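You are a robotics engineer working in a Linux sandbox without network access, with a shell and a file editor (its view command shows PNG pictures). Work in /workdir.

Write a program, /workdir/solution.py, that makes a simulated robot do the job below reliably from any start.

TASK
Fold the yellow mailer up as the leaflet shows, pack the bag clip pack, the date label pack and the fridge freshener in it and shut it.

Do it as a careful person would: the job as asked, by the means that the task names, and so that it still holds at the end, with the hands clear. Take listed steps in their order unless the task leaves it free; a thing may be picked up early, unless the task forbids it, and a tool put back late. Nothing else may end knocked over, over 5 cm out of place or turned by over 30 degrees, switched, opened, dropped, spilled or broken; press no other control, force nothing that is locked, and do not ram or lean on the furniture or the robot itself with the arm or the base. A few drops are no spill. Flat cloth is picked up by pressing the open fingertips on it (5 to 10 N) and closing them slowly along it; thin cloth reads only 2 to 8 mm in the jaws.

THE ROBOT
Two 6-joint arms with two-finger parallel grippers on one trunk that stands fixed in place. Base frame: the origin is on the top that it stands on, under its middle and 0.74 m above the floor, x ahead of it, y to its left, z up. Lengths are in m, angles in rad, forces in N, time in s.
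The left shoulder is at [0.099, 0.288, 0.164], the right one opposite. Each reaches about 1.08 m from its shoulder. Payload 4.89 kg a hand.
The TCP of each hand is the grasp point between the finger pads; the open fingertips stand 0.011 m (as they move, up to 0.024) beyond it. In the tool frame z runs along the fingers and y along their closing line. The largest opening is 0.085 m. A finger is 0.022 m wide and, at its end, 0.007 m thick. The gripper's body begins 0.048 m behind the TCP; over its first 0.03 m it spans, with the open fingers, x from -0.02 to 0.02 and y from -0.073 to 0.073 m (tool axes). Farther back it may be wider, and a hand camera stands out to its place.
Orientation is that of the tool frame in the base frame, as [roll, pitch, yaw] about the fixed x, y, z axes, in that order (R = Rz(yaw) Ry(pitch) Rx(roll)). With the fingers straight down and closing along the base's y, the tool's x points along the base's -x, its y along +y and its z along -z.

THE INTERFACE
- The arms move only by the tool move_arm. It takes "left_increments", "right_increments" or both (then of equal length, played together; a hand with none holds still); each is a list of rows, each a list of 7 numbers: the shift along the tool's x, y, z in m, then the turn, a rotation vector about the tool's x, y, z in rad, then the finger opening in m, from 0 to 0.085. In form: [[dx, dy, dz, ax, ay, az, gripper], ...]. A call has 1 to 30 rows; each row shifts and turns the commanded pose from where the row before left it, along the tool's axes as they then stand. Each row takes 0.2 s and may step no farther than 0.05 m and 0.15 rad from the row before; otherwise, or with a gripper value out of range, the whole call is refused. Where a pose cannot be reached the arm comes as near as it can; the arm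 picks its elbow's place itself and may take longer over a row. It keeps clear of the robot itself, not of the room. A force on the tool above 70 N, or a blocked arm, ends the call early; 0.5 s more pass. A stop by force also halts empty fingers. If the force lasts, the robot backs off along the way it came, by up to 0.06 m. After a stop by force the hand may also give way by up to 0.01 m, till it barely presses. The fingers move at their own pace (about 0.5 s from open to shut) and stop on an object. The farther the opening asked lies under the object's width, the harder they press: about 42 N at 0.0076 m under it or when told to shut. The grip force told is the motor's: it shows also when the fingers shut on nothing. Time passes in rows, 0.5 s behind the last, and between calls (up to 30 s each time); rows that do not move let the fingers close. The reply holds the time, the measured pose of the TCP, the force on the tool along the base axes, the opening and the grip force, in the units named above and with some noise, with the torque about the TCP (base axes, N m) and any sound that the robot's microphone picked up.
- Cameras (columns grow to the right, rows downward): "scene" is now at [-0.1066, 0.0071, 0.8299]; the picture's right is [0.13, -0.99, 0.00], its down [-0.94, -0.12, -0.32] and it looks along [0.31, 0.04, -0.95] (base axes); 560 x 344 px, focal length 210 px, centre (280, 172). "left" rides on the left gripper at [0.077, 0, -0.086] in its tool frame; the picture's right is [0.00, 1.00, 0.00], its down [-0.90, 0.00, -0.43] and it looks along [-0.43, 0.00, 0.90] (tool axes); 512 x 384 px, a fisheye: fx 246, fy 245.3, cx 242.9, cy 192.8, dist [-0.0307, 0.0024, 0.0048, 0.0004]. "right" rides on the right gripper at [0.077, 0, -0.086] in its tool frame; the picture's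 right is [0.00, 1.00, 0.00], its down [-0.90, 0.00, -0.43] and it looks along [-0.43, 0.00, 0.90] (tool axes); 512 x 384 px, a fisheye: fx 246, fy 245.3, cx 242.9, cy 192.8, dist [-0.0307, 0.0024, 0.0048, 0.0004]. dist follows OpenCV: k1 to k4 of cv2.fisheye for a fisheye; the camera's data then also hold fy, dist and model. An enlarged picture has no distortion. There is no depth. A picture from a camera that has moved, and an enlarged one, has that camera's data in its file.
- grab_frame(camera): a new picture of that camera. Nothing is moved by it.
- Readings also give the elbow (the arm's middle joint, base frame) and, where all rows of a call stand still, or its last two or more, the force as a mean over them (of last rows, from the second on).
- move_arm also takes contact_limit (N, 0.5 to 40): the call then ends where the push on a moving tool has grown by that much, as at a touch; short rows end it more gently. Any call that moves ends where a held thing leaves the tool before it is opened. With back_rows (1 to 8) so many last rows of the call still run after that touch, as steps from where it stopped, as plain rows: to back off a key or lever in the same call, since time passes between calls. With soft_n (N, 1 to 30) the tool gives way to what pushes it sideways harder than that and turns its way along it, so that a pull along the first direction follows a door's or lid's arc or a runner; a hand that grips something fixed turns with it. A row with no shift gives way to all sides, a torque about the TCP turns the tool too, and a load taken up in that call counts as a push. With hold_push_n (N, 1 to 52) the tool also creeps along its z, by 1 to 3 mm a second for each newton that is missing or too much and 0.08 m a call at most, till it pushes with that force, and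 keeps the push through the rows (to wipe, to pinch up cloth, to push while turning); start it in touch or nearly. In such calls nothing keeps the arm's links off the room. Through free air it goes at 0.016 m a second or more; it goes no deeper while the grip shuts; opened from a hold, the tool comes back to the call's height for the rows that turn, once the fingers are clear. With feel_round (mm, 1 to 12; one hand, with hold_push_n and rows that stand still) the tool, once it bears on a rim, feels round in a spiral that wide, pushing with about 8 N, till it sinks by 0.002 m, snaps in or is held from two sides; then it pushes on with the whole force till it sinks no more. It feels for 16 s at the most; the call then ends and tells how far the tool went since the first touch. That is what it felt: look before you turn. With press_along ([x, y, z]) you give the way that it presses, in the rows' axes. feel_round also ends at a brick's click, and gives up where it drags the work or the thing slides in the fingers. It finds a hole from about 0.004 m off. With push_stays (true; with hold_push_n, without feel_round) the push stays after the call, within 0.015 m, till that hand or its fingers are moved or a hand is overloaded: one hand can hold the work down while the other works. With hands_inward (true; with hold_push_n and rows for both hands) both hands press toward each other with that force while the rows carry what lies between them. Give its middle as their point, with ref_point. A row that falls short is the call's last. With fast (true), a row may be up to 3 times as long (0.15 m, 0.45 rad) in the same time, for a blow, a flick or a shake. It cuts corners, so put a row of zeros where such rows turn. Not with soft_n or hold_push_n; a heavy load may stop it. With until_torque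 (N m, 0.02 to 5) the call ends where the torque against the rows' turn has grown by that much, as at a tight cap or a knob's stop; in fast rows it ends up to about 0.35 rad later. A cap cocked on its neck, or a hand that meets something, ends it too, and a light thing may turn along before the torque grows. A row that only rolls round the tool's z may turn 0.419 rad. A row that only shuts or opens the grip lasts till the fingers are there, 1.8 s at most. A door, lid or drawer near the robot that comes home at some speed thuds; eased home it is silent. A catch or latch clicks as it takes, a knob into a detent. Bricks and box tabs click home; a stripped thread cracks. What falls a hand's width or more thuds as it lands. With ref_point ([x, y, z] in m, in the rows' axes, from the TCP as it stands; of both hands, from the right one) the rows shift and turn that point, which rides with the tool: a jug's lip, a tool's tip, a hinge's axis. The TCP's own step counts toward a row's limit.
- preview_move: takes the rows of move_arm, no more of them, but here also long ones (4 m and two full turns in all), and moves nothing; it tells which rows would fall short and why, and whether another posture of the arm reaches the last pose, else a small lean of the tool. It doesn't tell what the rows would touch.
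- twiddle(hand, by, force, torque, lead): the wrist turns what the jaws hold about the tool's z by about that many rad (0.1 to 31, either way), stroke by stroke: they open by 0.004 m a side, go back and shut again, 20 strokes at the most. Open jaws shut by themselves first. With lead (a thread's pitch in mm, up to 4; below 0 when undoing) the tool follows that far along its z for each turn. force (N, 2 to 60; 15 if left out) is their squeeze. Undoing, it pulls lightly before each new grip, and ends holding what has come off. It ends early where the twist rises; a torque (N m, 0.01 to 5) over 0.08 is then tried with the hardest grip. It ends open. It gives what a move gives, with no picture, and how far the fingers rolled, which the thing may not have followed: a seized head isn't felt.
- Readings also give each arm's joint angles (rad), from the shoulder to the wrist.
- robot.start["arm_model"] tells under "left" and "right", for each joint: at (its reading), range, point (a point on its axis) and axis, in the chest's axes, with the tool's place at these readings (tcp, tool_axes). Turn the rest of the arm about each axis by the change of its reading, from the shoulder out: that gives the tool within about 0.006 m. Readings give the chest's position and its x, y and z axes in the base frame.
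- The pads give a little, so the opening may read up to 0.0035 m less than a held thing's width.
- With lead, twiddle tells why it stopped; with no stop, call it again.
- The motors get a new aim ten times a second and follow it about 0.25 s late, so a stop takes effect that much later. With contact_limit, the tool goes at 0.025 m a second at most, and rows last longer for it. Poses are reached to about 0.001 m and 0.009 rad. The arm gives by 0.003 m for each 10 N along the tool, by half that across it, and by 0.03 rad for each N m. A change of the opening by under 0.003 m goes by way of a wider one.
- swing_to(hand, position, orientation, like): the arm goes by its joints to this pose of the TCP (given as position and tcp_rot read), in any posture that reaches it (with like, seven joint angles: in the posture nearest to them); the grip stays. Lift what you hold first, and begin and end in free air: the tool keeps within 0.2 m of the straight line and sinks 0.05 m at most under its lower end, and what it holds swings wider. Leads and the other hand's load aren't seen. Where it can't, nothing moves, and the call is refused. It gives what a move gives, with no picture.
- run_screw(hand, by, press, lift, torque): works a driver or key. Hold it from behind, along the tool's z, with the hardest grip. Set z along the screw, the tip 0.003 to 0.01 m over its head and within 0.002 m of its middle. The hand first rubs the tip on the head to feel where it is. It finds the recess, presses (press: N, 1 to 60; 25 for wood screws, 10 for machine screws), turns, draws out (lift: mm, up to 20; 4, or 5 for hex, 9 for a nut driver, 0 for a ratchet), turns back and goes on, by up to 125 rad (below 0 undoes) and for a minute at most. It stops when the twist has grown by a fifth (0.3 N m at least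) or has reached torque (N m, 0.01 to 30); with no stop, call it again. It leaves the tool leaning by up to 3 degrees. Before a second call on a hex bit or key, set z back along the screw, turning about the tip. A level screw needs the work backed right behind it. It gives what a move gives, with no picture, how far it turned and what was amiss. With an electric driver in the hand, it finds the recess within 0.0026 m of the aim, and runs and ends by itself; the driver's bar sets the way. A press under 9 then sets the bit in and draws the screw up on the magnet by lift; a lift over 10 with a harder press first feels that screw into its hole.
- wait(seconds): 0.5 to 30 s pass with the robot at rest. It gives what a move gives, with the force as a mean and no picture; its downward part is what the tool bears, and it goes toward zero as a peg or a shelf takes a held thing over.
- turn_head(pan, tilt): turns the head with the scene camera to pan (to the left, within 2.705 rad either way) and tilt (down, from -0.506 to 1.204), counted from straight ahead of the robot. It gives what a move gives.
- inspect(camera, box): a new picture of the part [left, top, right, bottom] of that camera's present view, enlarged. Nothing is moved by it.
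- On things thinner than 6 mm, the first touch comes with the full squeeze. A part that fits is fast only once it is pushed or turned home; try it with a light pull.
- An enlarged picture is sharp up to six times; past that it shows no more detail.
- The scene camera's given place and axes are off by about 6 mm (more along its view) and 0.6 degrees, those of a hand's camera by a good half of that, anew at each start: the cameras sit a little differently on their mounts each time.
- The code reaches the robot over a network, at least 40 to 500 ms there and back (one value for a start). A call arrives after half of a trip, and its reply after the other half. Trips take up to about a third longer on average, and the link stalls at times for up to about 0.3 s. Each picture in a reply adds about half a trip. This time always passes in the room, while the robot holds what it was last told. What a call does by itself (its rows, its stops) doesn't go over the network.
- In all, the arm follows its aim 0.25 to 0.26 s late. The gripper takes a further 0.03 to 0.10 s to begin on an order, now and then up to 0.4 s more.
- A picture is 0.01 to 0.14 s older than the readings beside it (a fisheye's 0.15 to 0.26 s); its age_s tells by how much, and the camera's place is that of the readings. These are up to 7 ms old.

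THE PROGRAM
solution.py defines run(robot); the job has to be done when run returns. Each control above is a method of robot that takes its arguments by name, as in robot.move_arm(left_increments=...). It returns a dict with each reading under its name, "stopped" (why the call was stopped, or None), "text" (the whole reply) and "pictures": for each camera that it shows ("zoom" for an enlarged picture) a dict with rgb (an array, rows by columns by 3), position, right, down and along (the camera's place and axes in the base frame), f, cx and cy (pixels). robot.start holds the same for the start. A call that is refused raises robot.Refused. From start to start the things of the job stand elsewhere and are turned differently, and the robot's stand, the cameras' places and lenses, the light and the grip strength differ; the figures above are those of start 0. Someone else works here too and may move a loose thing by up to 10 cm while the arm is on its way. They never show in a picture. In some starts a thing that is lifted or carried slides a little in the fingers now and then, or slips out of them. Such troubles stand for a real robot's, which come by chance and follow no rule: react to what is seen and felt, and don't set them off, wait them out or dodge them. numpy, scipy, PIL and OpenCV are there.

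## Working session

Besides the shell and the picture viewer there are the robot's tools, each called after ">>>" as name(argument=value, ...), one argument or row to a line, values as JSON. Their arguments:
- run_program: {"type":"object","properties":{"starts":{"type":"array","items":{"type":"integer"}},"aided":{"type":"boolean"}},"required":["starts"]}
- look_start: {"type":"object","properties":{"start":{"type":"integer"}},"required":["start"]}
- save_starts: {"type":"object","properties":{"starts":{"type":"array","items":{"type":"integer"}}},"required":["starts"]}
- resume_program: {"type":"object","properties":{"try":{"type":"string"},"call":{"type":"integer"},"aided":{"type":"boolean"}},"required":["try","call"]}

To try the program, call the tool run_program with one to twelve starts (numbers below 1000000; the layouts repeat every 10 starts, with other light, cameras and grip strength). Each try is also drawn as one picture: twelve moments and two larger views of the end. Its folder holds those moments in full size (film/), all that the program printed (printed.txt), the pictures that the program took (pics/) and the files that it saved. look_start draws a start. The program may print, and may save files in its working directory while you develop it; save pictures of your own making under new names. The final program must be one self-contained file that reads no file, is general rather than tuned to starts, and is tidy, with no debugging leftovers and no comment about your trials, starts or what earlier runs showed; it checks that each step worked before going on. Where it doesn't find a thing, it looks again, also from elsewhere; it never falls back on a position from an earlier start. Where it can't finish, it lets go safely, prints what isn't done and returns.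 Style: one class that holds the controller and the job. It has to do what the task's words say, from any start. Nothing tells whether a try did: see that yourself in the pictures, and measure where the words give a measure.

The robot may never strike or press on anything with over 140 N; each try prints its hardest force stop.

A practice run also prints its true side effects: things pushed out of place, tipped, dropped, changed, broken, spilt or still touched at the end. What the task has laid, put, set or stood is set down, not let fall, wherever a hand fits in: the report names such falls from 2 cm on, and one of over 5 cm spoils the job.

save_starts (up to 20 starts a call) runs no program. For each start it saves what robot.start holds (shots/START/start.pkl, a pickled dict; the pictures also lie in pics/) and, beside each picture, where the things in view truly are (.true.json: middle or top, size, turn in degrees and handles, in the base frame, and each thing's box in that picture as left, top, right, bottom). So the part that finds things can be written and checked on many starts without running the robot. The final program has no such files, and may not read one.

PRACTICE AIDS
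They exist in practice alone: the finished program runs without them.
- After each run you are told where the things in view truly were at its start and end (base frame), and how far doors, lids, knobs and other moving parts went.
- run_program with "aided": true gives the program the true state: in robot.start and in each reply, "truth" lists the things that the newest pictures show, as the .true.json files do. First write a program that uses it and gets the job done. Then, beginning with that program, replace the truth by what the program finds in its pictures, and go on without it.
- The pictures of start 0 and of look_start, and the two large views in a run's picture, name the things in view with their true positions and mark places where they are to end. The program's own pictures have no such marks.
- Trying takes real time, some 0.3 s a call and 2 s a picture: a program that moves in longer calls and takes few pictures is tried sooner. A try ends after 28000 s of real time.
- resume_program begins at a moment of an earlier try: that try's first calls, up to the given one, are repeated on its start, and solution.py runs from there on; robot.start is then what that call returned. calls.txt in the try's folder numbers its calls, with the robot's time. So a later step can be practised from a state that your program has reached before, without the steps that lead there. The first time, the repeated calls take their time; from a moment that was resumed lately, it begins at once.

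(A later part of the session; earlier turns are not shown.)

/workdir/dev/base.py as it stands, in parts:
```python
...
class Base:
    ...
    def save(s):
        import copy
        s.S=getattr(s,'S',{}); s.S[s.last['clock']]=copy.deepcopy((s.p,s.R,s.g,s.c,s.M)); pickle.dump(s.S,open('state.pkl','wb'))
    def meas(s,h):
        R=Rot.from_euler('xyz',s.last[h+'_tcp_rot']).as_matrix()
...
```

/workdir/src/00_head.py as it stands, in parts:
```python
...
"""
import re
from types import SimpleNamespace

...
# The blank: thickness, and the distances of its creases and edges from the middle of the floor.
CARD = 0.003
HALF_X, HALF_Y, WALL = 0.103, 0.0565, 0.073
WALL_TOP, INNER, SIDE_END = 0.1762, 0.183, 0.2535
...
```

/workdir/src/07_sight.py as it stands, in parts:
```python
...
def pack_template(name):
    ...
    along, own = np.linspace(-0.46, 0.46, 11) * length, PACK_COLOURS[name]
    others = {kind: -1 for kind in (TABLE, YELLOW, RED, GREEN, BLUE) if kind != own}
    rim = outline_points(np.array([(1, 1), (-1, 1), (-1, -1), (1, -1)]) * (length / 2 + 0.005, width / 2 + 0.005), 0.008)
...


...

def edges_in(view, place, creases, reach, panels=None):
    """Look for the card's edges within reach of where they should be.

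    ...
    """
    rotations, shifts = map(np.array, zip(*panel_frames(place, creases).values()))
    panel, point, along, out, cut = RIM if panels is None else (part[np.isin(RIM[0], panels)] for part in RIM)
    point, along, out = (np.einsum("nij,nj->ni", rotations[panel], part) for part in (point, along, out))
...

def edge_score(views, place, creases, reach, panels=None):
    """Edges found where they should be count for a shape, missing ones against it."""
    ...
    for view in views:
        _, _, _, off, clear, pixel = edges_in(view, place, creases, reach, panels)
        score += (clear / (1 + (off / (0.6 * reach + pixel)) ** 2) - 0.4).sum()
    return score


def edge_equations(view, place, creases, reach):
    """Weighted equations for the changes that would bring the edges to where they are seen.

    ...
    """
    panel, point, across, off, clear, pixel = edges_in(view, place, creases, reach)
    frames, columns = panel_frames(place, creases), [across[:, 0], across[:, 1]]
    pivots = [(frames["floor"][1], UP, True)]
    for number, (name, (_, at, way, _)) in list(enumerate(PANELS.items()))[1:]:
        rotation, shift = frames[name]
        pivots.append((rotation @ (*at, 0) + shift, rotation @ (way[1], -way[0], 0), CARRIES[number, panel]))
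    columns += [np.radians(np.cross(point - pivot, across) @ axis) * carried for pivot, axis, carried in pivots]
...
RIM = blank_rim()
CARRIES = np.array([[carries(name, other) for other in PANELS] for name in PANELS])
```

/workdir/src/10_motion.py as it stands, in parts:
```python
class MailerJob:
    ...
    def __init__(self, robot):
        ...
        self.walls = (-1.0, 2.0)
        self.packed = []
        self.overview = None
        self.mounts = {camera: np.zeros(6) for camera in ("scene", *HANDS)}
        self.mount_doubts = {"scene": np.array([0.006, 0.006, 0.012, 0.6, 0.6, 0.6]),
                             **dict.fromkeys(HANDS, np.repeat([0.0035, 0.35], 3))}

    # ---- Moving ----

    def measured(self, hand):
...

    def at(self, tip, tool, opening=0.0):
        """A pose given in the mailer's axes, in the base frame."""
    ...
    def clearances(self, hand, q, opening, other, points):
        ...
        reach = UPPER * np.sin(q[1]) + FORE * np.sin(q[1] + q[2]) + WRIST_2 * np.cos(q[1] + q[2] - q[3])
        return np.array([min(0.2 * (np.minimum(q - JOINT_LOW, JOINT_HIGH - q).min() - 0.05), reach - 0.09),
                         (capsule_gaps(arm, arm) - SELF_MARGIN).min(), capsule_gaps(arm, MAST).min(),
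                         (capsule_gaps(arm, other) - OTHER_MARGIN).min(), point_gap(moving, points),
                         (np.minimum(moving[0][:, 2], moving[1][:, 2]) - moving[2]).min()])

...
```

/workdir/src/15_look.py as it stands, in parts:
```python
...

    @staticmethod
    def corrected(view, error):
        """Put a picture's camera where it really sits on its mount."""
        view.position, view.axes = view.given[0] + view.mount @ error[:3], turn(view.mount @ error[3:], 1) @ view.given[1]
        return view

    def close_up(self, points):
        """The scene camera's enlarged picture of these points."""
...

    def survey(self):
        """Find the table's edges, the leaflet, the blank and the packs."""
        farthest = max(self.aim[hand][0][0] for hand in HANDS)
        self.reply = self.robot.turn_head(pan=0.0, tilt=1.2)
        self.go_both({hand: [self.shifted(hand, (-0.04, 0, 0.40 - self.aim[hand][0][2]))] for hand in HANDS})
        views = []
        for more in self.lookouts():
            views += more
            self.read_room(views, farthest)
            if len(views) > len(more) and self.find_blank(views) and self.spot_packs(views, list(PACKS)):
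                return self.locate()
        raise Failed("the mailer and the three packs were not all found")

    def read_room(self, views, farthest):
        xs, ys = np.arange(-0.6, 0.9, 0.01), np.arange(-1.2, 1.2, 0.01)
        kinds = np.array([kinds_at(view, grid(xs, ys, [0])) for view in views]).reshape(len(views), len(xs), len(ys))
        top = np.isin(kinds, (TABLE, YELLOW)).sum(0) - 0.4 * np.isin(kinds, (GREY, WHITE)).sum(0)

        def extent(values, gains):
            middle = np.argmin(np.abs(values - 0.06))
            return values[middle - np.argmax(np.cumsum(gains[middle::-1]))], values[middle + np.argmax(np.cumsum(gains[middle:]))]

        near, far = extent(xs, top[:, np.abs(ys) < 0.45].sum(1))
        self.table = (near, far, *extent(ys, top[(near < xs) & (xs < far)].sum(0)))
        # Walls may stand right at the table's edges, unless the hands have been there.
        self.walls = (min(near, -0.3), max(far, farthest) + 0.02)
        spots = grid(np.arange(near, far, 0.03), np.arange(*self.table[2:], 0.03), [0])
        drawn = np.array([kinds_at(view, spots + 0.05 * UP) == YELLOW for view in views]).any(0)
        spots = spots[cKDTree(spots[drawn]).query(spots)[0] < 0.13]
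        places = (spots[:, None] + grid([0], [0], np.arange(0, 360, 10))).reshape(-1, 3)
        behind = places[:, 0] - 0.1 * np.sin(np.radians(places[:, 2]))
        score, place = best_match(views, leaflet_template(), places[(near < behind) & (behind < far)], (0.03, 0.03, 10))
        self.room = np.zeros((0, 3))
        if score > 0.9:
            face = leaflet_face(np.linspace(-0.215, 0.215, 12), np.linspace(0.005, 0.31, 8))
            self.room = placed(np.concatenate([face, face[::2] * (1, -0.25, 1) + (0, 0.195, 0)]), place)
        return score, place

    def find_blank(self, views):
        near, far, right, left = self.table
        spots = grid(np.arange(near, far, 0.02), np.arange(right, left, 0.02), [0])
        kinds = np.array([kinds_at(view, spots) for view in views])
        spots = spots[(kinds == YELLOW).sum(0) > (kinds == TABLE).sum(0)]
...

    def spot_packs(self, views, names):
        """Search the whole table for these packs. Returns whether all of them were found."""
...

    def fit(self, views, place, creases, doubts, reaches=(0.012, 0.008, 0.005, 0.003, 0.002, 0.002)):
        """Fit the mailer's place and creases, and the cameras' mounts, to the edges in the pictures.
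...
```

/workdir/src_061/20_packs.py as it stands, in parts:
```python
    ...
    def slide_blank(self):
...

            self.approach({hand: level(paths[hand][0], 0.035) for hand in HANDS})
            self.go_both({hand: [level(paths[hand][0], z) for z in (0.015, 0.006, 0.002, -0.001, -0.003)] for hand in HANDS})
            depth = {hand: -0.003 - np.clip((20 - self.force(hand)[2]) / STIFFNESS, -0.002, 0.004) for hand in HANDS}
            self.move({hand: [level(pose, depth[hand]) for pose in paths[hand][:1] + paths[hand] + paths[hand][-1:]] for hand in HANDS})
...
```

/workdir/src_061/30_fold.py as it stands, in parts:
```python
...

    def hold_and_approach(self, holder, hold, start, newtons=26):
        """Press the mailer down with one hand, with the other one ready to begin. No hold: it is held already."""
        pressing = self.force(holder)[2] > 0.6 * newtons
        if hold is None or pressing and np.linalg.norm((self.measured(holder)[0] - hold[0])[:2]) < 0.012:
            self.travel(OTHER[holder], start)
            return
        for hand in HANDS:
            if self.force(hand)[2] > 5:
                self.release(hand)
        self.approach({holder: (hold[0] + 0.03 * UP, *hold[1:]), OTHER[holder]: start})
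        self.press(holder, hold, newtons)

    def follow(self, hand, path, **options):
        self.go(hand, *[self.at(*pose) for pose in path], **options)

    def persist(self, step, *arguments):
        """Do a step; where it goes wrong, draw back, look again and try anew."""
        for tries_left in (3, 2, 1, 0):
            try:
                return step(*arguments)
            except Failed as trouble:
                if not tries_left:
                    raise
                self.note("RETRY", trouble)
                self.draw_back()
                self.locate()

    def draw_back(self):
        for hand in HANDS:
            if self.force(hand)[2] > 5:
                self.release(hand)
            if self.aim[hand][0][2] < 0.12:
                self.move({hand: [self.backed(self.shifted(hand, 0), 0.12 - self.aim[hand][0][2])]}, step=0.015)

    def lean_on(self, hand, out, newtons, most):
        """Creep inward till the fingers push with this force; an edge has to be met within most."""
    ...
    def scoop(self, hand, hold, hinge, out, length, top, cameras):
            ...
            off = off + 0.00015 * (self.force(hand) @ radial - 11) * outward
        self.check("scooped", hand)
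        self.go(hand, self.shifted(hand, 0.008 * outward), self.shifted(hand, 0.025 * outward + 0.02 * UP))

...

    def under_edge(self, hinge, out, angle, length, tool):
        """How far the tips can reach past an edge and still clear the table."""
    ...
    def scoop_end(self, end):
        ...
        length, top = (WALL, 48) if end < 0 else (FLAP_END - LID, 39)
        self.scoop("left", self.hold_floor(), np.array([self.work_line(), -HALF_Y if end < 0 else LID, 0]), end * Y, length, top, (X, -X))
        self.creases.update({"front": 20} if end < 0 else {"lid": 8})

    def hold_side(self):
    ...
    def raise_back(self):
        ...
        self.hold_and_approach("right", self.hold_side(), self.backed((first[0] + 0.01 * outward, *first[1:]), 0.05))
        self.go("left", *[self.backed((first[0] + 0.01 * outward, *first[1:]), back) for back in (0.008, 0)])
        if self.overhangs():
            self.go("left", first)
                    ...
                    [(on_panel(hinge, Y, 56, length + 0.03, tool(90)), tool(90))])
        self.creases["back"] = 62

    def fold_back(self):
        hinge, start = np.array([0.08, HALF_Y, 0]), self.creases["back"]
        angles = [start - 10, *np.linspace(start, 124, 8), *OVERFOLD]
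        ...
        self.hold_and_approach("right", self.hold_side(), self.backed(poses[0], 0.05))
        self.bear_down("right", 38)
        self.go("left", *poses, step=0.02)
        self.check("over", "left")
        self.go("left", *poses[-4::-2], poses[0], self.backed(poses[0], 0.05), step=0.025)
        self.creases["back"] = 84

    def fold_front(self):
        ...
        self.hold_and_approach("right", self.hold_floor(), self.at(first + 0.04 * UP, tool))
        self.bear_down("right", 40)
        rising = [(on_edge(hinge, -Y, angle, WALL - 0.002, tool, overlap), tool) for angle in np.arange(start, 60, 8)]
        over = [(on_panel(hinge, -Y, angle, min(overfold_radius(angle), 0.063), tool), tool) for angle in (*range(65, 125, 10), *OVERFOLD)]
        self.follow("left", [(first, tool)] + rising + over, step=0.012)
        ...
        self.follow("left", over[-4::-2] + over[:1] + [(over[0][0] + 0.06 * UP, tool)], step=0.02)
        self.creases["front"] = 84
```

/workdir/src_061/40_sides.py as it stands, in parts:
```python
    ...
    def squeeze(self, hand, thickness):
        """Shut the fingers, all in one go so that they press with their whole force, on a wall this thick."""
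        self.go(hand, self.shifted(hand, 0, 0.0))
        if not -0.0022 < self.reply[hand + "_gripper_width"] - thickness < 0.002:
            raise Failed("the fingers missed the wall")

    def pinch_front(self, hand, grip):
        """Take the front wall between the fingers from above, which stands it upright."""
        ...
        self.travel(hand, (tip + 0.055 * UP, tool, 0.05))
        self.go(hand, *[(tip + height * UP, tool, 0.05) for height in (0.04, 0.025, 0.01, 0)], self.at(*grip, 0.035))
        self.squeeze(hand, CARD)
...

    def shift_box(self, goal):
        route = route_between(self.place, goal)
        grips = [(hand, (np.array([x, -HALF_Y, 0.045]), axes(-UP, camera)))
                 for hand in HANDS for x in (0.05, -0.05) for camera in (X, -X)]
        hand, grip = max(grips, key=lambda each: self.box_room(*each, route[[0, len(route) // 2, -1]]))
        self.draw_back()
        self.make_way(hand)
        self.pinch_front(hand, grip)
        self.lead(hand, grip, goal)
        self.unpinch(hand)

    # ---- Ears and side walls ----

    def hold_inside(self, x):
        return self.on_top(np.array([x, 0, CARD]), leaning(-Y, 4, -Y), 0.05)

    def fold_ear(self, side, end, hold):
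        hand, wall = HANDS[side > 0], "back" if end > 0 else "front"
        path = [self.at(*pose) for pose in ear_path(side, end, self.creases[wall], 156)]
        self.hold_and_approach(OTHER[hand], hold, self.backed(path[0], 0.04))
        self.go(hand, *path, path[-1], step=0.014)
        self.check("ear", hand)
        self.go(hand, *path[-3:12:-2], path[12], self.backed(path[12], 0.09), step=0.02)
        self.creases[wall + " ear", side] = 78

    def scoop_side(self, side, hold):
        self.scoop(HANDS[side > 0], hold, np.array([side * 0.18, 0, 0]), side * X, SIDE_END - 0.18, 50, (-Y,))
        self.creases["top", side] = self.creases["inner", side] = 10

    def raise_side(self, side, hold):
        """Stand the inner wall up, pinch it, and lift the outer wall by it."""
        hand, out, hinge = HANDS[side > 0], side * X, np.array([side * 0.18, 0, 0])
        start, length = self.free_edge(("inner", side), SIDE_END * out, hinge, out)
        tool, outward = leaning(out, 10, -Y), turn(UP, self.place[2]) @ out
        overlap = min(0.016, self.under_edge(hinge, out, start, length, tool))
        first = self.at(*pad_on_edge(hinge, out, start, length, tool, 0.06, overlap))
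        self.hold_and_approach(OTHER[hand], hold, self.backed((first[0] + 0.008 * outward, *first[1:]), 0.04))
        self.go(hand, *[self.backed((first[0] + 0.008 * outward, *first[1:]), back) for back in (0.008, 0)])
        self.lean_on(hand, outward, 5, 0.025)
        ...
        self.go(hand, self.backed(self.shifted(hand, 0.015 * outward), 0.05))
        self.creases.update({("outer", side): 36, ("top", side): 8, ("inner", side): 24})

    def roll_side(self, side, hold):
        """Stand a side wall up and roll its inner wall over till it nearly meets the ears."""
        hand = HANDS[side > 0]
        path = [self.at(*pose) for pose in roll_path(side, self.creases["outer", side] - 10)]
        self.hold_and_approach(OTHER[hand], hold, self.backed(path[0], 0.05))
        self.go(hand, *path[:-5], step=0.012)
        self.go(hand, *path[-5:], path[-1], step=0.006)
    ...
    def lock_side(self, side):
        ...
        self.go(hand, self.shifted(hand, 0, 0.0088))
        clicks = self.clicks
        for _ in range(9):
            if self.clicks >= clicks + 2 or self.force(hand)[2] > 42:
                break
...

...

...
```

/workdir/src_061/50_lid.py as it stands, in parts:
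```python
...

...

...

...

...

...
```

```bash
cd /workdir && python3 - <<'E'
import sys; sys.path.insert(0,'dev')
from ed import *
f='src/07_sight.py'
sub(f,"def edge_equations(view, place, creases, reach):","def edge_equations(view, place, creases, reach, panels):")
sub(f,"edges_in(view, place, creases, reach)\n    frames","edges_in(view, place, creases, reach, panels)\n    frames")
sub(f,"def edges_in(view, place, creases, reach, panels=None):","def edges_in(view, place, creases, reach, panels):")
sub(f,"RIM if panels is None else (part[np.isin(RIM[0], panels)] for part in RIM)","(part[panels[RIM[0]]] for part in RIM)")
between(f,"def edge_score","def edge_equations",'''def edges_found(views, place, creases, reach, panels):
    """For each piece of edge that should show, how well it does: from 0 to 1."""
    seen = [edges_in(view, place, creases, reach, panels)[3:] for view in views]
    return np.concatenate([clear / (1 + (off / (0.6 * reach + pixel)) ** 4) for off, clear, pixel in seen])


''')
sub(f,"CARRIES[number, panel]","CARRIES[name][panel]")
sub(f,"for number, (name, (_, at, way, _)) in list(enumerate(PANELS.items()))[1:]:","for name, (_, at, way, _) in list(PANELS.items())[1:]:")
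sub(f,"CARRIES = np.array([[carries(name, other) for other in PANELS] for name in PANELS])","CARRIES = {name: np.array([carries(name, other) for other in PANELS]) for name in PANELS}")
sub(f,"others = {kind: -1 for kind in (TABLE, YELLOW, RED, GREEN, BLUE) if kind != own}","others = {YELLOW: -1, RED: -1, GREEN: -1, BLUE: -1, TABLE: -0.4 if own == BLUE else -1}")
f='src/15_look.py'
between(f,"    def survey(self):","    def spot_packs",'''    def survey(self):
        """Find the table's edges, the blank, the leaflet and the packs."""
        farthest = max(self.aim[hand][0][0] for hand in HANDS)
        self.reply = self.robot.turn_head(pan=0.0, tilt=1.2)
        self.go_both({hand: [self.shifted(hand, (-0.04, 0, 0.40 - self.aim[hand][0][2]))] for hand in HANDS})
        views = []
        for number, more in enumerate(self.lookouts()):
            views += more
            self.find_table(views, farthest)
            if self.find_blank(views):
                self.find_leaflet(views)
                if number and self.spot_packs(views, list(PACKS)):
                    return self.locate()
        raise Failed("the mailer and the three packs were not all found")

    def find_table(self, views, farthest):
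        xs, ys = np.arange(-0.6, 0.9, 0.01), np.arange(-1.2, 1.2, 0.01)
        kinds = np.array([kinds_at(view, grid(xs, ys, [0])) for view in views]).reshape(len(views), len(xs), len(ys))
        top = np.isin(kinds, (TABLE, YELLOW)).sum(0) - 0.4 * np.isin(kinds, (GREY, WHITE)).sum(0)

        def extent(values, gains):
            middle = np.argmin(np.abs(values - 0.06))
            return values[middle - np.argmax(np.cumsum(gains[middle::-1]))], values[middle + np.argmax(np.cumsum(gains[middle:]))]

        near, far = extent(xs, top[:, np.abs(ys) < 0.45].sum(1))
        self.table = (near, far, *extent(ys, top[(near < xs) & (xs < far)].sum(0)))
        # Walls may stand right at the table's edges, unless the hands have been there.
        self.walls = (min(near, -0.3), max(far, farthest) + 0.02)

    def table_spots(self, step):
        return grid(np.arange(*self.table[:2], step), np.arange(*self.table[2:], step), [0])

    def find_blank(self, views):
        spots = self.table_spots(0.02)
        kinds = np.array([kinds_at(view, spots) for view in views])
        spots = spots[(kinds == YELLOW).sum(0) > (kinds == TABLE).sum(0)]
        places = (spots[:, None] + grid([0], [0], np.arange(-180, 180, 8))).reshape(-1, 3)
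        score, place = best_match(views, blank_template(), places, (0.02, 0.02, 8))
        if score > 0.5:
            self.place = place
        return score > 0.5

    def find_leaflet(self, views):
        """The leaflet stands fixed on the table, in the arms' way; it is told from the blank by its drawings."""
        views = [copy.copy(view) for view in views]
        for view in views:
            blank = np.zeros(view.kinds.shape, np.uint8)
            for _, _, _, outline in PANELS.values():
                corners = projected(view, placed(np.insert(outline_points(outline, 0.03), 2, 0, axis=1), self.place))
                cv2.fillPoly(blank, [corners.astype(np.int32)], 1)
            view.kinds = np.where(cv2.dilate(blank, np.ones((15, 15))) & (view.kinds == YELLOW), TABLE, view.kinds)
        spots = self.table_spots(0.025)
        drawn = np.array([kinds_at(view, spots + 0.05 * UP) == YELLOW for view in views]).any(0)
        places = (spots[cKDTree(spots[drawn]).query(spots)[0] < 0.13][:, None] + grid([0], [0], np.arange(0, 360, 10))).reshape(-1, 3)
        behind = places[:, 0] - 0.1 * np.sin(np.radians(places[:, 2]))
        score, place = best_match(views, leaflet_template(), places[(self.table[0] < behind) & (behind < self.table[1])], (0.025, 0.025, 10))
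        face = leaflet_face(np.linspace(-0.215, 0.215, 12), np.linspace(0.005, 0.31, 8))
        self.room = placed(np.concatenate([face, face[::2] * (1, -0.25, 1) + (0, 0.195, 0)]), place) if score > 0.9 else np.zeros((0, 3))
        return score, place

''')
sub(f,'''        near, far, right, left = self.table
        spots = grid(np.arange(near, far, 0.012), np.arange(right, left, 0.012), [0])
''','''        spots = self.table_spots(0.012)
''')
between(f,"    def fit(self",None,'''    def doubts(self):
        """By how much each crease may have changed since it was last seen."""
        doubts = {name: 5.0 for name in FLAT}
        for side in (1, -1):
            chain = [("outer", side), ("top", side), ("inner", side)]
            if side in self.locked:
                doubts.update(dict.fromkeys(chain + [("front ear", side), ("back ear", side)], 0.3))
            elif abs(sum(self.creases[name] for name in chain)) < 4:
                doubts.update(dict.fromkeys(chain, 0.5))
        if self.creases["front"] < 4:
            doubts = dict.fromkeys(FLAT, 0.3)
        return {**doubts, **dict.fromkeys(self.loose, 20.0)}

    def fit(self, views, place, creases, panels, reaches):
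        """Fit the mailer's place and creases, and the cameras' mounts, to the edges of these panels in the pictures."""
        count = 3 + len(FLAT)
        before = np.concatenate([place, list(creases.values()), *self.mounts.values()])
        doubt = np.concatenate([(0.02, 0.02, 10), list(self.doubts().values()), *self.mount_doubts.values()])
        now = before.copy()
        for reach in reaches:
            normal, aim = np.diag(doubt ** -2.0), (before - now) / doubt ** 2
            for view in views:
                own = count + 6 * list(self.mounts).index(view.camera) + np.arange(6)
                rows = edge_equations(self.corrected(view, now[own]), now[:3], dict(zip(FLAT, now[3:])), reach, panels)
                rows[:, count:-1] = rows[:, count:-1] @ np.kron(np.eye(2), view.mount)
                used = np.r_[:count, own]
                normal[np.ix_(used, used)] += rows[:, :-1].T @ rows[:, :-1]
                aim[used] += rows[:, :-1].T @ rows[:, -1]
            now += np.linalg.solve(normal, aim)
        spread, creases = np.sqrt(np.diag(np.linalg.inv(normal))), dict(zip(FLAT, now[3:]))
        found = edges_found(views, now[:3], creases, 0.002, panels)
        return SimpleNamespace(place=now[:3], creases=creases, mounts=dict(zip(self.mounts, now[count:].reshape(-1, 6))),
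                               spread=dict(zip(FLAT, spread[3:])), share=found.sum() / (len(found) + 15))

    def carried_by(self, names):
        return np.any([~CARRIES["floor"]] + [CARRIES[name] for name in names], axis=0)

    def fit_place(self, views):
        """Fit the panels that have not just been folded; if they are not where they were, search round about."""
        steady = ~self.carried_by(self.loose)
        found = self.fit(views, self.place, self.creases, steady, (0.014, 0.009, 0.006, 0.004, 0.003, 0.002))
        if found.share < 0.7:
            points = np.concatenate([PANEL_POINTS[name][::4] @ rotation.T + shift for (name, (rotation, shift)), used
                                     in zip(panel_frames((0, 0, 0), self.creases).items(), steady) if used])
            places = self.place + grid(*[np.arange(-8, 9) * 0.016] * 2, np.arange(-48, 49, 8))
            place = best_match(views, template((points, {YELLOW: 1, TABLE: -2, WHITE: -1})), places, (0.016, 0.016, 8))[1]
            other = self.fit(views, place, self.creases, steady, (0.014, 0.009, 0.006, 0.004, 0.003, 0.002))
            found = other if other.share > found.share + 0.03 else found
        return found

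    def fit_mailer(self, views):
        """Fit the mailer's place, try all angles for the creases that have just been folded, and fit everything."""
        found = self.fit_place(views)
        creases = dict(found.creases)
        for view in views:
            self.corrected(view, found.mounts[view.camera])
        for name in self.loose:
            panels = CARRIES[name] & ~self.carried_by([other for other in self.loose if other != name and carries(name, other)])
            angles = np.arange(-30, 130, 1.5 if name in ("back", "lid") else 2.5)
            scores = [(edges_found(views, found.place, {**creases, name: angle}, 0.003, panels) - 0.4).sum() for angle in angles]
            creases[name] = angles[np.argmax(scores - 0.03 * np.abs(angles - self.creases[name]))]
        return self.fit(views, found.place, creases, CARRIES["floor"], (0.008, 0.005, 0.003, 0.002, 0.002))

    def mailer_views(self):
        points = self.obstacles(lowest=-1, packs=False)[:len(FLAT_POINTS)]
        return [self.close_up(points)] + [self.view(hand) for hand in HANDS]

    def viewpoints(self, hand):
        """Poses from which a hand's camera looks at the mailer from the side, the nearest first."""
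        scene, poses = (0.07, self.arm(OTHER[hand]), self.obstacles()), []
        for out in map(heading, range(0, 360, 45)):
            for height in (0.17, 0.24, 0.31):
                pose = self.at(0.06 * out + height * UP, leaning(out, 20, out), 0.07)
                if (self.clearances(hand, joints_for(hand, *pose[:2]), *scene) > (0.01, 0.01, 0.015, 0.03, 0.03, 0)).all():
                    poses.append(pose)
                    break
        here = joints_for(hand, *self.aim[hand])
        return sorted(poses, key=lambda pose: joint_distance(here, joints_for(hand, *pose[:2])))

    def locate(self):
        """Find the mailer and the angles of its creases. Where the pictures leave doubt, look from other sides too."""
        views = self.mailer_views()
        free = [hand for hand in HANDS if self.force(hand)[2] < 5 and not self.pinches(hand) and self.carried != hand]
        others = ((hand, pose) for hand in free for pose in self.viewpoints(hand)[:3])
        while True:
            found = self.fit_mailer(views)
            if found.share > 0.6 and all(found.spread[name] < 1.5 for name in self.loose):
                break
            hand, pose = next(others, (None, None))
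            if hand is None:
                self.expect(found.share > 0.45, "the mailer is not seen well enough")
                break
            self.travel(hand, pose)
            views = views + [self.view(hand)]
        self.place, self.creases, self.loose = found.place, found.creases, ()

    def confirm(self):
        """With the hands about to touch it, make sure that nobody has moved the mailer."""
        found = self.fit_place(self.mailer_views())
        off = np.abs(found.place - self.place) / ((0.004, 0.004, 2) if self.calibrated else (0.012, 0.012, 4))
        self.expect(found.share < 0.45 or off.max() < 1, "the mailer has been moved")

    def calibrate(self):
        """Look at the flat blank from several sides, to learn how the cameras really sit on their mounts."""
        views = []
        for hand in HANDS:
            self.make_way(hand)
            poses = self.viewpoints(hand)
            chosen = poses[:1]
            for _ in range(2):
                chosen.append(max(poses, key=lambda pose: min(np.linalg.norm(pose[1] - other[1]) for other in chosen)))
            for pose in sorted(chosen, key=lambda pose: joints_for(hand, *pose[:2])[5]):
                self.travel(hand, pose)
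                views.append(self.view(hand))
            self.travel(hand, self.rest_poses(hand)[0])
        views.append(self.close_up(placed(FLAT_POINTS, self.place)))
        found = self.fit(views, self.place, self.creases, CARRIES["floor"], (0.014, 0.009, 0.006, 0.004, 0.003, 0.002, 0.002))
        self.expect(min(edges_found([view], found.place, FLAT, 0.002, CARRIES["floor"]).mean() for view in views) > 0.6,
                    "the pictures of the blank do not agree")
        self.place, self.mounts, self.calibrated = found.place, found.mounts, True
        self.mount_doubts = {camera: np.repeat([0.0006, 0.06], 3) for camera in self.mounts}
''')
sub('src/00_head.py','import re\n','import copy\nimport re\n')
f='src/10_motion.py'
sub(f,"        self.packed = []\n","        self.packed = []\n        self.locked = []\n        self.loose = ()\n        self.calibrated = False\n")
sub(f,'''    # ---- Moving ----
''','''    @staticmethod
    def expect(condition, trouble):
        if not condition:
            raise Failed(trouble)

    # ---- Moving ----
''')
sub(f,'''        return np.array([min(0.2''','''        ahead = np.array(moving[:2])[..., 0]
        to_walls = (np.minimum(ahead - self.walls[0], self.walls[1] - ahead) - moving[2]).min()
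        return np.array([min(0.2''')
sub(f,"point_gap(moving, points),\n","min(point_gap(moving, points), to_walls),\n")
sub(f,'''    def at(self, tip''','''    def pinches(self, hand):
        """Whether the hand holds a finished side wall."""
        return (1 if hand == "right" else -1) in self.locked and self.opening[hand] == 0 and 0.007 < self.reply[hand + "_gripper_width"] < 0.013

    def at(self, tip''')

f='src/20_packs.py'
sub(f,'''            self.approach({hand: level(paths[hand][0], 0.035) for hand in HANDS})
''','''            self.approach({hand: level(paths[hand][0], 0.035) for hand in HANDS})
            self.confirm()
''')

f='src/30_fold.py'
between(f,"    def hold_and_approach","    def lean_on",'''    def hold_and_approach(self, holder, hold, start, newtons=26):
        """Hold the mailer with one hand, with the other one ready to begin. No hold: it pinches its side wall."""
        if hold is None:
            self.pinch_side(holder)
        if hold is None or self.force(holder)[2] > 0.4 * newtons and np.linalg.norm((self.measured(holder)[0] - hold[0])[:2]) < 0.012:
            self.travel(OTHER[holder], start)
            if hold is not None:
                self.bear_down(holder, newtons)
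            return
        for hand in HANDS:
            if self.force(hand)[2] > 5:
                self.release(hand)
        self.approach({holder: (hold[0] + 0.03 * UP, *hold[1:]), OTHER[holder]: start})
        self.confirm()
        self.press(holder, hold, newtons)

    def follow(self, hand, path, **options):
        self.go(hand, *[self.at(*pose) for pose in path], **options)

    def draw_back(self):
        """Let go of the card and take the hands up, but for one that holds a finished side wall."""
        for hand in HANDS:
            if self.pinches(hand) or self.carried == hand:
                continue
            if self.force(hand)[2] > 5:
                self.release(hand)
            if self.opening[hand] < 0.02 and self.reply[hand + "_gripper_width"] > 0.0015:
                self.move({hand: [self.shifted(hand, 0, 0.045)]})
            if self.aim[hand][0][2] < 0.16:
                self.move({hand: [self.backed(self.shifted(hand, 0), max(0.04, 0.13 - self.aim[hand][0][2]))]}, step=0.015)

''')
sub(f,'''        self.check("scooped", hand)
''','')
sub(f,'''    def under_edge(self''','''    def edge_height(self, panel, point):
        return outer_face(self.creases, panel, *point[:2])[0][2]

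    def under_edge(self''')
sub(f,'''        self.scoop("left", self.hold_floor(), np.array([self.work_line(), -HALF_Y if end < 0 else LID, 0]), end * Y, length, top, (X, -X))
        self.creases.update({"front": 20} if end < 0 else {"lid": 8})
''','''        self.loose = ("front",) if end < 0 else ("lid", "flap")
        self.scoop("left", self.hold_floor(), np.array([self.work_line(), -HALF_Y if end < 0 else LID, 0]), end * Y, length, top, (X, -X))
        self.creases.update({"front": 20} if end < 0 else {"lid": 8})
        self.locate()
''')
sub(f,'''        self.go("left", *[self.backed((first[0] + 0.01 * outward, *first[1:]), back) for back in (0.008, 0)])
''','''        self.loose = ("back", "lid", "flap")
        self.go("left", *[self.backed((first[0] + 0.01 * outward, *first[1:]), back) for back in (0.008, 0)])
''')
sub(f,'''        self.creases["back"] = 62
''','''        self.creases["back"] = 62
        self.locate()
        self.expect(self.creases["back"] > 40, "the back wall has not come up")
''')
sub(f,'''        self.bear_down("right", 38)
''','''        self.bear_down("right", 38)
        self.loose = ("back", "lid", "flap")
''')
sub(f,'''        self.creases["back"] = 84
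''','''        self.creases.update(back=74, lid=0)
        self.locate()
        self.expect(self.creases["back"] > 62, "the back wall does not stay up")
''')
sub(f,'''        self.bear_down("right", 40)
''','''        self.bear_down("right", 40)
        self.loose = ("front",)
''')
sub(f,'''        self.creases["front"] = 84
''','''        self.creases["front"] = 80
        self.locate()
        self.expect(self.creases["front"] > 70, "the front wall does not stay up")

    def front_wall(self):
        self.bring_to(FOR_WALLS)
        if self.creases["front"] < 14:
            self.scoop_end(-1)
        self.fold_front()

    def back_wall(self):
        self.bring_to(FOR_WALLS)
        if self.creases["back"] < 40:
            if not self.overhangs() and self.edge_height("flap", FLAP_END * Y) < 0.012:
                self.scoop_end(1)
            self.raise_back()
        self.fold_back()
''')

f='src/40_sides.py'
sub(f,'''    def pinch_front(self, hand, grip):''','''    def pinch_side(self, hand):
        """Take hold of the finished side wall on this hand's side."""
        if not self.pinches(hand):
            grip = self.at(*self.side_grip(1 if hand == "right" else -1), 0.035)
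            self.draw_back()
            self.make_way(hand)
            self.travel(hand, self.backed(grip, 0.07))
            self.confirm()
            self.go(hand, grip, step=0.015)
            self.squeeze(hand, DOUBLE_WALL)

    def pinch_front(self, hand, grip):''')
between(f,"    def shift_box","    # ---- Ears",'''    def shift_box(self, goal):
        route = route_between(self.place, goal)
        grips = [(hand, (np.array([x, -HALF_Y, 0.045]), axes(-UP, camera)))
                 for hand in HANDS for x in (0.05, -0.05) for camera in (X, -X)]
        hand, grip = max(grips, key=lambda each: self.box_room(*each, route[[0, len(route) // 2, -1]]))
        self.draw_back()
        self.make_way(hand)
        self.pinch_front(hand, grip, look=True)
        self.lead(hand, grip, goal)
        self.unpinch(hand)

    def bring_to(self, goal, slack=0.012):
        """Get the mailer to a place, by whatever part of it can be held by now."""
        self.place[2] = goal[2] + (self.place[2] - goal[2] + 180) % 360 - 180
        if np.abs((self.place - goal) / (slack, slack, 400 * slack)).max() < 1:
            return
        if self.locked:
            route = route_between(self.place, goal)
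            side = max(self.locked[::-1], key=lambda side: min(0.01, self.box_room(HANDS[side > 0], self.side_grip(side), route[[0, -1]])))
            hand = HANDS[side > 0]
            if self.pinches(OTHER[hand]):
                self.unpinch(OTHER[hand])
            self.pinch_side(hand)
            self.draw_back()
            self.make_way(hand)
            self.lead(hand, self.side_grip(side), goal)
            self.go(hand, self.shifted(hand, -0.003 * UP))
        elif self.creases["front"] > 55:
            self.shift_box(goal)
        else:
            self.draw_back()
            return self.slide_blank()
        self.locate()

''')
sub(f,"def pinch_front(self, hand, grip):","def pinch_front(self, hand, grip, look=False):")
sub(f,'''        self.go(hand, *[(tip + height * UP, tool, 0.05) for height in (0.04''','''        if look:
            self.confirm()
        self.go(hand, *[(tip + height * UP, tool, 0.05) for height in (0.04''')
between(f,"    def hold_inside","    def raise_side",'''    def side_hold(self, side):
        """For the first side the other hand presses the floor down; for the second it pinches the first."""
        return self.on_top(np.array([-0.055, 0, CARD]), leaning(-Y, 4, -Y), 0.05) if side > 0 else None

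    def fold_ear(self, side, end):
        hand, wall = HANDS[side > 0], "back" if end > 0 else "front"
        path = [self.at(*pose) for pose in ear_path(side, end, self.creases[wall], 156)]
        self.hold_and_approach(OTHER[hand], self.side_hold(side), self.backed(path[0], 0.04))
        self.loose = (ear := (wall + " ear", side),)
        self.go(hand, *path, path[-1], step=0.014)
        self.check("ear", hand)
        self.go(hand, *path[-3:12:-2], path[12], self.backed(path[12], 0.09), step=0.02)
        self.creases[ear] = 80
        self.locate()
        self.expect(self.creases[ear] > 74, "an ear does not stay in")

    def scoop_side(self, side):
        self.loose = (("outer", side), ("inner", side))
        self.scoop(HANDS[side > 0], self.side_hold(side), np.array([side * 0.18, 0, 0]), side * X, SIDE_END - 0.18, 50, (-Y,))
        self.creases["top", side], self.creases["inner", side] = 5, 15
        self.locate()

''')
sub(f,"def raise_side(self, side, hold):","def raise_side(self, side):")
sub(f,"def roll_side(self, side, hold):","def roll_side(self, side):")
sub(f,"self.hold_and_approach(OTHER[hand], hold, self.backed((first[0] + 0.008 * outward, *first[1:]), 0.04))\n","self.hold_and_approach(OTHER[hand], self.side_hold(side), self.backed((first[0] + 0.008 * outward, *first[1:]), 0.04))\n        self.loose = ((\"outer\", side), (\"inner\", side))\n")
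sub(f,'''("inner", side): 24})
''','''("inner", side): 24})
        self.locate()
        self.expect(self.creases["outer", side] > 22, "a side wall has not come up")
''')
sub(f,"self.hold_and_approach(OTHER[hand], hold, self.backed(path[0], 0.05))\n","self.hold_and_approach(OTHER[hand], self.side_hold(side), self.backed(path[0], 0.05))\n        self.loose = ((\"outer\", side), (\"inner\", side))\n")
between(f,'''        self.go(hand, self.shifted(hand, 0, 0.0))
        self.go(hand, self.at(tip, tool))''',"    def bend_lid_back",'''        clicks = self.clicks
        for lean in (18, 10, 24):
            self.go(hand, self.shifted(hand, 0, 0.0))
            self.go(hand, self.at(tip, tool))
            self.check("shut", hand)
            self.go(hand, self.at(tip, tool, 0.014))
            self.go(hand, self.at(*self.side_grip(side, lean, 0.016), 0.014), step=0.006)
            self.go(hand, self.shifted(hand, 0, DOUBLE_WALL - 0.001))
            for _ in range(9):
                if self.clicks >= clicks + 2 or self.force(hand)[2] > 42:
                    break
                self.go(hand, *[self.shifted(hand, -0.0035 * UP)] * 2)
            self.check("pressed", hand)
            self.go(hand, self.shifted(hand, 0.003 * UP), self.shifted(hand, 0.006 * UP, 0.016))
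            self.go(hand, self.at(tip, tool, 0.016), step=0.008)
            if self.clicks >= clicks + 2:
                break
        self.expect(self.clicks > clicks, "the tabs of a side wall did not click home")
        self.go(hand, self.at(*self.side_grip(side), 0.016), step=0.008)
        self.squeeze(hand, DOUBLE_WALL)
        self.creases.update({("outer", side): 90, ("top", side): 79, ("inner", side): 101, "front": 83, "back": 83})
        self.locked.append(side)
        self.loose = ()

''')
between(f,'''        self.travel(hand, path[0])
        self.go(hand, *path[1:], step=0.02)''',None,'''        self.hold_and_approach(OTHER[hand], None, path[0])
        self.loose = ("lid", "flap")
        self.go(hand, *path[1:], step=0.02)
        self.check("lid back", hand)
        self.go(hand, *path[-3:1:-1])
        self.creases["lid"] = -15
        self.locate()
        self.expect(self.creases["back"] + self.creases["lid"] < 80, "the lid does not stay back")

    def side_wall(self, side):
        """Ears in, outer wall up, inner wall rolled in till its tabs click."""
        if side < 0 and self.creases["back"] + self.creases["lid"] > 80 and self.creases["outer", side] < 22:
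            self.bend_lid_back("left")
        self.bring_to(FOR_RIGHT if side > 0 else FOR_LEFT)
        for end, ear in ((1, "back ear"), (-1, "front ear")):
            if self.creases[ear, side] < 74:
                self.fold_ear(side, end)
        if self.creases["outer", side] < 22:
            if self.edge_height(("inner", side), SIDE_END * side * X) < 0.012:
                self.scoop_side(side)
            self.raise_side(side)
        self.roll_side(side)
        if side > 0:
            # The wall's top only clears the ears while front and back wall stand upright; later the first side sees to that.
            self.release("left", 0.1)
            self.pinch_front("left", (np.array([-0.04, -HALF_Y, 0.045]), axes(-UP, -X)))
            self.unpinch("left")
            self.hold_back_wall("left")
        self.lock_side(side)
        self.draw_back()
        self.locate()
''')
sub('src/00_head.py',"CARD = 0.003\n","CARD, DOUBLE_WALL = 0.003, 0.0098\n")

f='src/50_lid.py'
between(f,"    def pack_in","    # ---- Shutting",'''    def in_mailer(self, hand, name, top):
        """Whether the camera of a hand above the mailer shows this pack in it."""
        inside = placed(grid(np.linspace(-0.085, 0.085, 35), np.linspace(-0.05, 0.05, 21), [top]), self.place)
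        return (kinds_at(self.view(hand), inside) == PACK_COLOURS[name]).mean() > 0.02

    def pack_in(self, name):
        """Lay a pack in the middle of the box, on those that lie there."""
        height = CARD + sum(PACKS[other][2] for other in self.packed)
        if name not in self.packs:
            self.find_packs()
        if not self.grasps(name, self.packs[name]):
            self.put_aside(pack_points(name, self.packs[name]))
        options = self.grasps(name, self.packs[name])
        self.expect(options, f"no hand gets round the {name}")
        hand, style = options[0]
        if not self.carried and not self.take(hand, name, style):
            self.find_packs()
            raise Failed(f"the {name} was not taken up")

        def pose_in_box():
            middle = self.at(0.005 * Y, np.eye(3))[0]
            turns = (-90 * style[0],) if PACKS[name][0] < 0.09 else (0, 180)
            return max((self.grasp_pose(name, (*middle[:2], self.place[2] + angle), style, height) for angle in turns),
                       key=lambda pose: self.room_at(hand, [pose])[0])

        for _ in range(3):
            pose, before = pose_in_box(), self.place
            self.make_way(hand, self.room_at(hand, [pose, self.backed(pose, 0.1)])[1])
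            self.expect(self.carry(hand, name, pose[0] + (0.10 - height) * UP, pose[1]), f"the {name} has slipped out")
            found = self.fit_place(self.mailer_views())
            self.place = found.place if found.share > 0.45 else before
            if np.abs((self.place - before) / (0.006, 0.006, 4)).max() < 1:
                break
        laid = self.set_down(hand, name, pose, 0.012, 0.11 - height)
        self.expect(laid or self.in_mailer(hand, name, height + PACKS[name][2]), f"the {name} is not in the mailer")
        self.packed.append(name)

    def fill(self):
        self.bring_to(FOR_LID, 0.03)
        for hand in filter(self.pinches, HANDS):
            self.unpinch(hand)
        for name in PACKS:
            if name not in self.packed:
                self.pack_in(name)
        self.locate()

''')
between(f,'''        for part in (path[:9], path[9:15], path[15:]):''',"    def fold_flap",'''        self.loose = (("wing", side),)
        self.go(hand, *path, path[-1], step=0.014)
        self.check("wing", hand)
        self.go(hand, *path[-3:11:-2], self.backed(path[12], 0.06), step=0.02)
        self.creases["wing", side] = 90
        self.locate()
        self.expect(self.creases["wing", side] > 83, "a wing of the lid does not stay in")

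''')
sub(f,'''        self.go("left", (*path[0][:2], 0.06), (*path[0][:2], 0.04), step=0.02)
''','''        self.loose = ("flap",)
        self.go("left", (*path[0][:2], 0.06), (*path[0][:2], 0.04), step=0.02)
''')
between(f,'''        self.creases["flap"] = 55''',None,'''        self.creases["flap"] = 52
        self.locate()
        self.expect(self.creases["flap"] > 40, "the tuck flap does not stay bent")

    def lower_lid(self):
        path = [self.at(*pose) for pose in closing_path(self.creases, -X)]
        self.hold_and_approach("right", self.hold_rim(1), self.backed(path[0], 0.04), 18)
        self.loose = ("lid", "flap")
        for part in (path[:13], path[13:22], path[22:31], path[31:]):
            self.go("left", *part, part[-1], step=0.01)
            self.check("closing", "left")
        self.go("left", self.shifted("left", -0.004 * UP))
        self.go("left", self.shifted("left", 0.02 * UP), self.shifted("left", 0.10 * UP), step=0.005)
        self.release("right", 0.1)
        self.creases.update(back=90, lid=90, flap=88)
        self.loose = ("lid",)
        self.locate()
        self.expect(self.creases["back"] + self.creases["lid"] > 174, "the lid does not stay shut")

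    def shut(self):
        """Wings and tuck flap bent, then the lid lowered with them inside."""
        self.bring_to(FOR_LID, 0.03)
        for hand in filter(self.pinches, HANDS):
            self.unpinch(hand)
        for side in (1, -1):
            if self.creases["wing", side] < 83:
                self.fold_wing(side)
        if self.creases["flap"] < 40:
            self.fold_flap()
        self.lower_lid()
''')
open('src/60_job.py','w').write('''
    # ---- The job ----

    def lay_out(self):
        self.slide_blank()
        self.calibrate()

    def persist(self, stage, *arguments):
        """Do a stage; where a step of it goes wrong, draw back, look again and go on from what is seen."""
        for tries in range(6):
            try:
                if tries:
                    self.draw_back()
                    if stage != self.survey:
                        self.locate()
                return stage(*arguments)
            except (Failed, self.robot.Refused) as trouble:
                reason = trouble
                self.note("RETRY", trouble)
        raise Failed(reason)

    def let_go(self):
        """Set down what a hand still carries, and take both hands clear."""
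        for hand in HANDS:
            try:
                if self.carried == hand:
                    self.move({hand: [self.shifted(hand, -self.aim[hand][0][2] * UP)]}, step=0.01, contact_limit=4)
                    self.carried = None
                    self.move({hand: [self.shifted(hand, 0, 0.07)]})
                if self.pinches(hand):
                    self.unpinch(hand)
                self.draw_back()
                self.travel(hand, self.rest_poses(hand)[0])
            except (Failed, self.robot.Refused) as trouble:
                print(f"The {hand} hand stays where it is: {trouble}")

    def run(self):
        stages = [("finding the things", self.survey), ("laying the blank out", self.lay_out),
                  ("the front wall", self.front_wall), ("the back wall", self.back_wall),
                  ("the right side wall", self.side_wall, 1), ("the left side wall", self.side_wall, -1),
                  ("packing", self.fill), ("shutting the lid", self.shut)]
        try:
            while stages:
                self.persist(*stages[0][1:])
                stages.pop(0)
            print("The mailer is folded, packed and shut.")
        except Failed as trouble:
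            print(f"Not done: {', '.join(stage[0] for stage in stages)} ({trouble}).")
        self.let_go()
''')
E
grep -n "self.check\|self.mark\|self.note" src/*.py | cut -c1-110
```

```text
src/30_fold.py:162:        self.check("rising", "left")
src/30_fold.py:165:        self.check("up", "left")
src/30_fold.py:181:        self.check("over", "left")
src/30_fold.py:198:        self.check("over", "left")
src/40_sides.py:100:        self.check("ear", hand)
src/40_sides.py:133:        self.check("standing", hand)
src/40_sides.py:136:        self.check("up", hand)
src/40_sides.py:152:        self.check("rolled", hand)
src/40_sides.py:177:            self.check("shut", hand)
src/40_sides.py:185:            self.check("pressed", hand)
src/40_sides.py:204:        self.check("lid back", hand)
src/50_lid.py:62:        self.check("wing", hand)
src/50_lid.py:75:        self.check("flap", "left")
src/50_lid.py:89:            self.check("closing", "left")
src/60_job.py:19:                self.note("RETRY", trouble)
```

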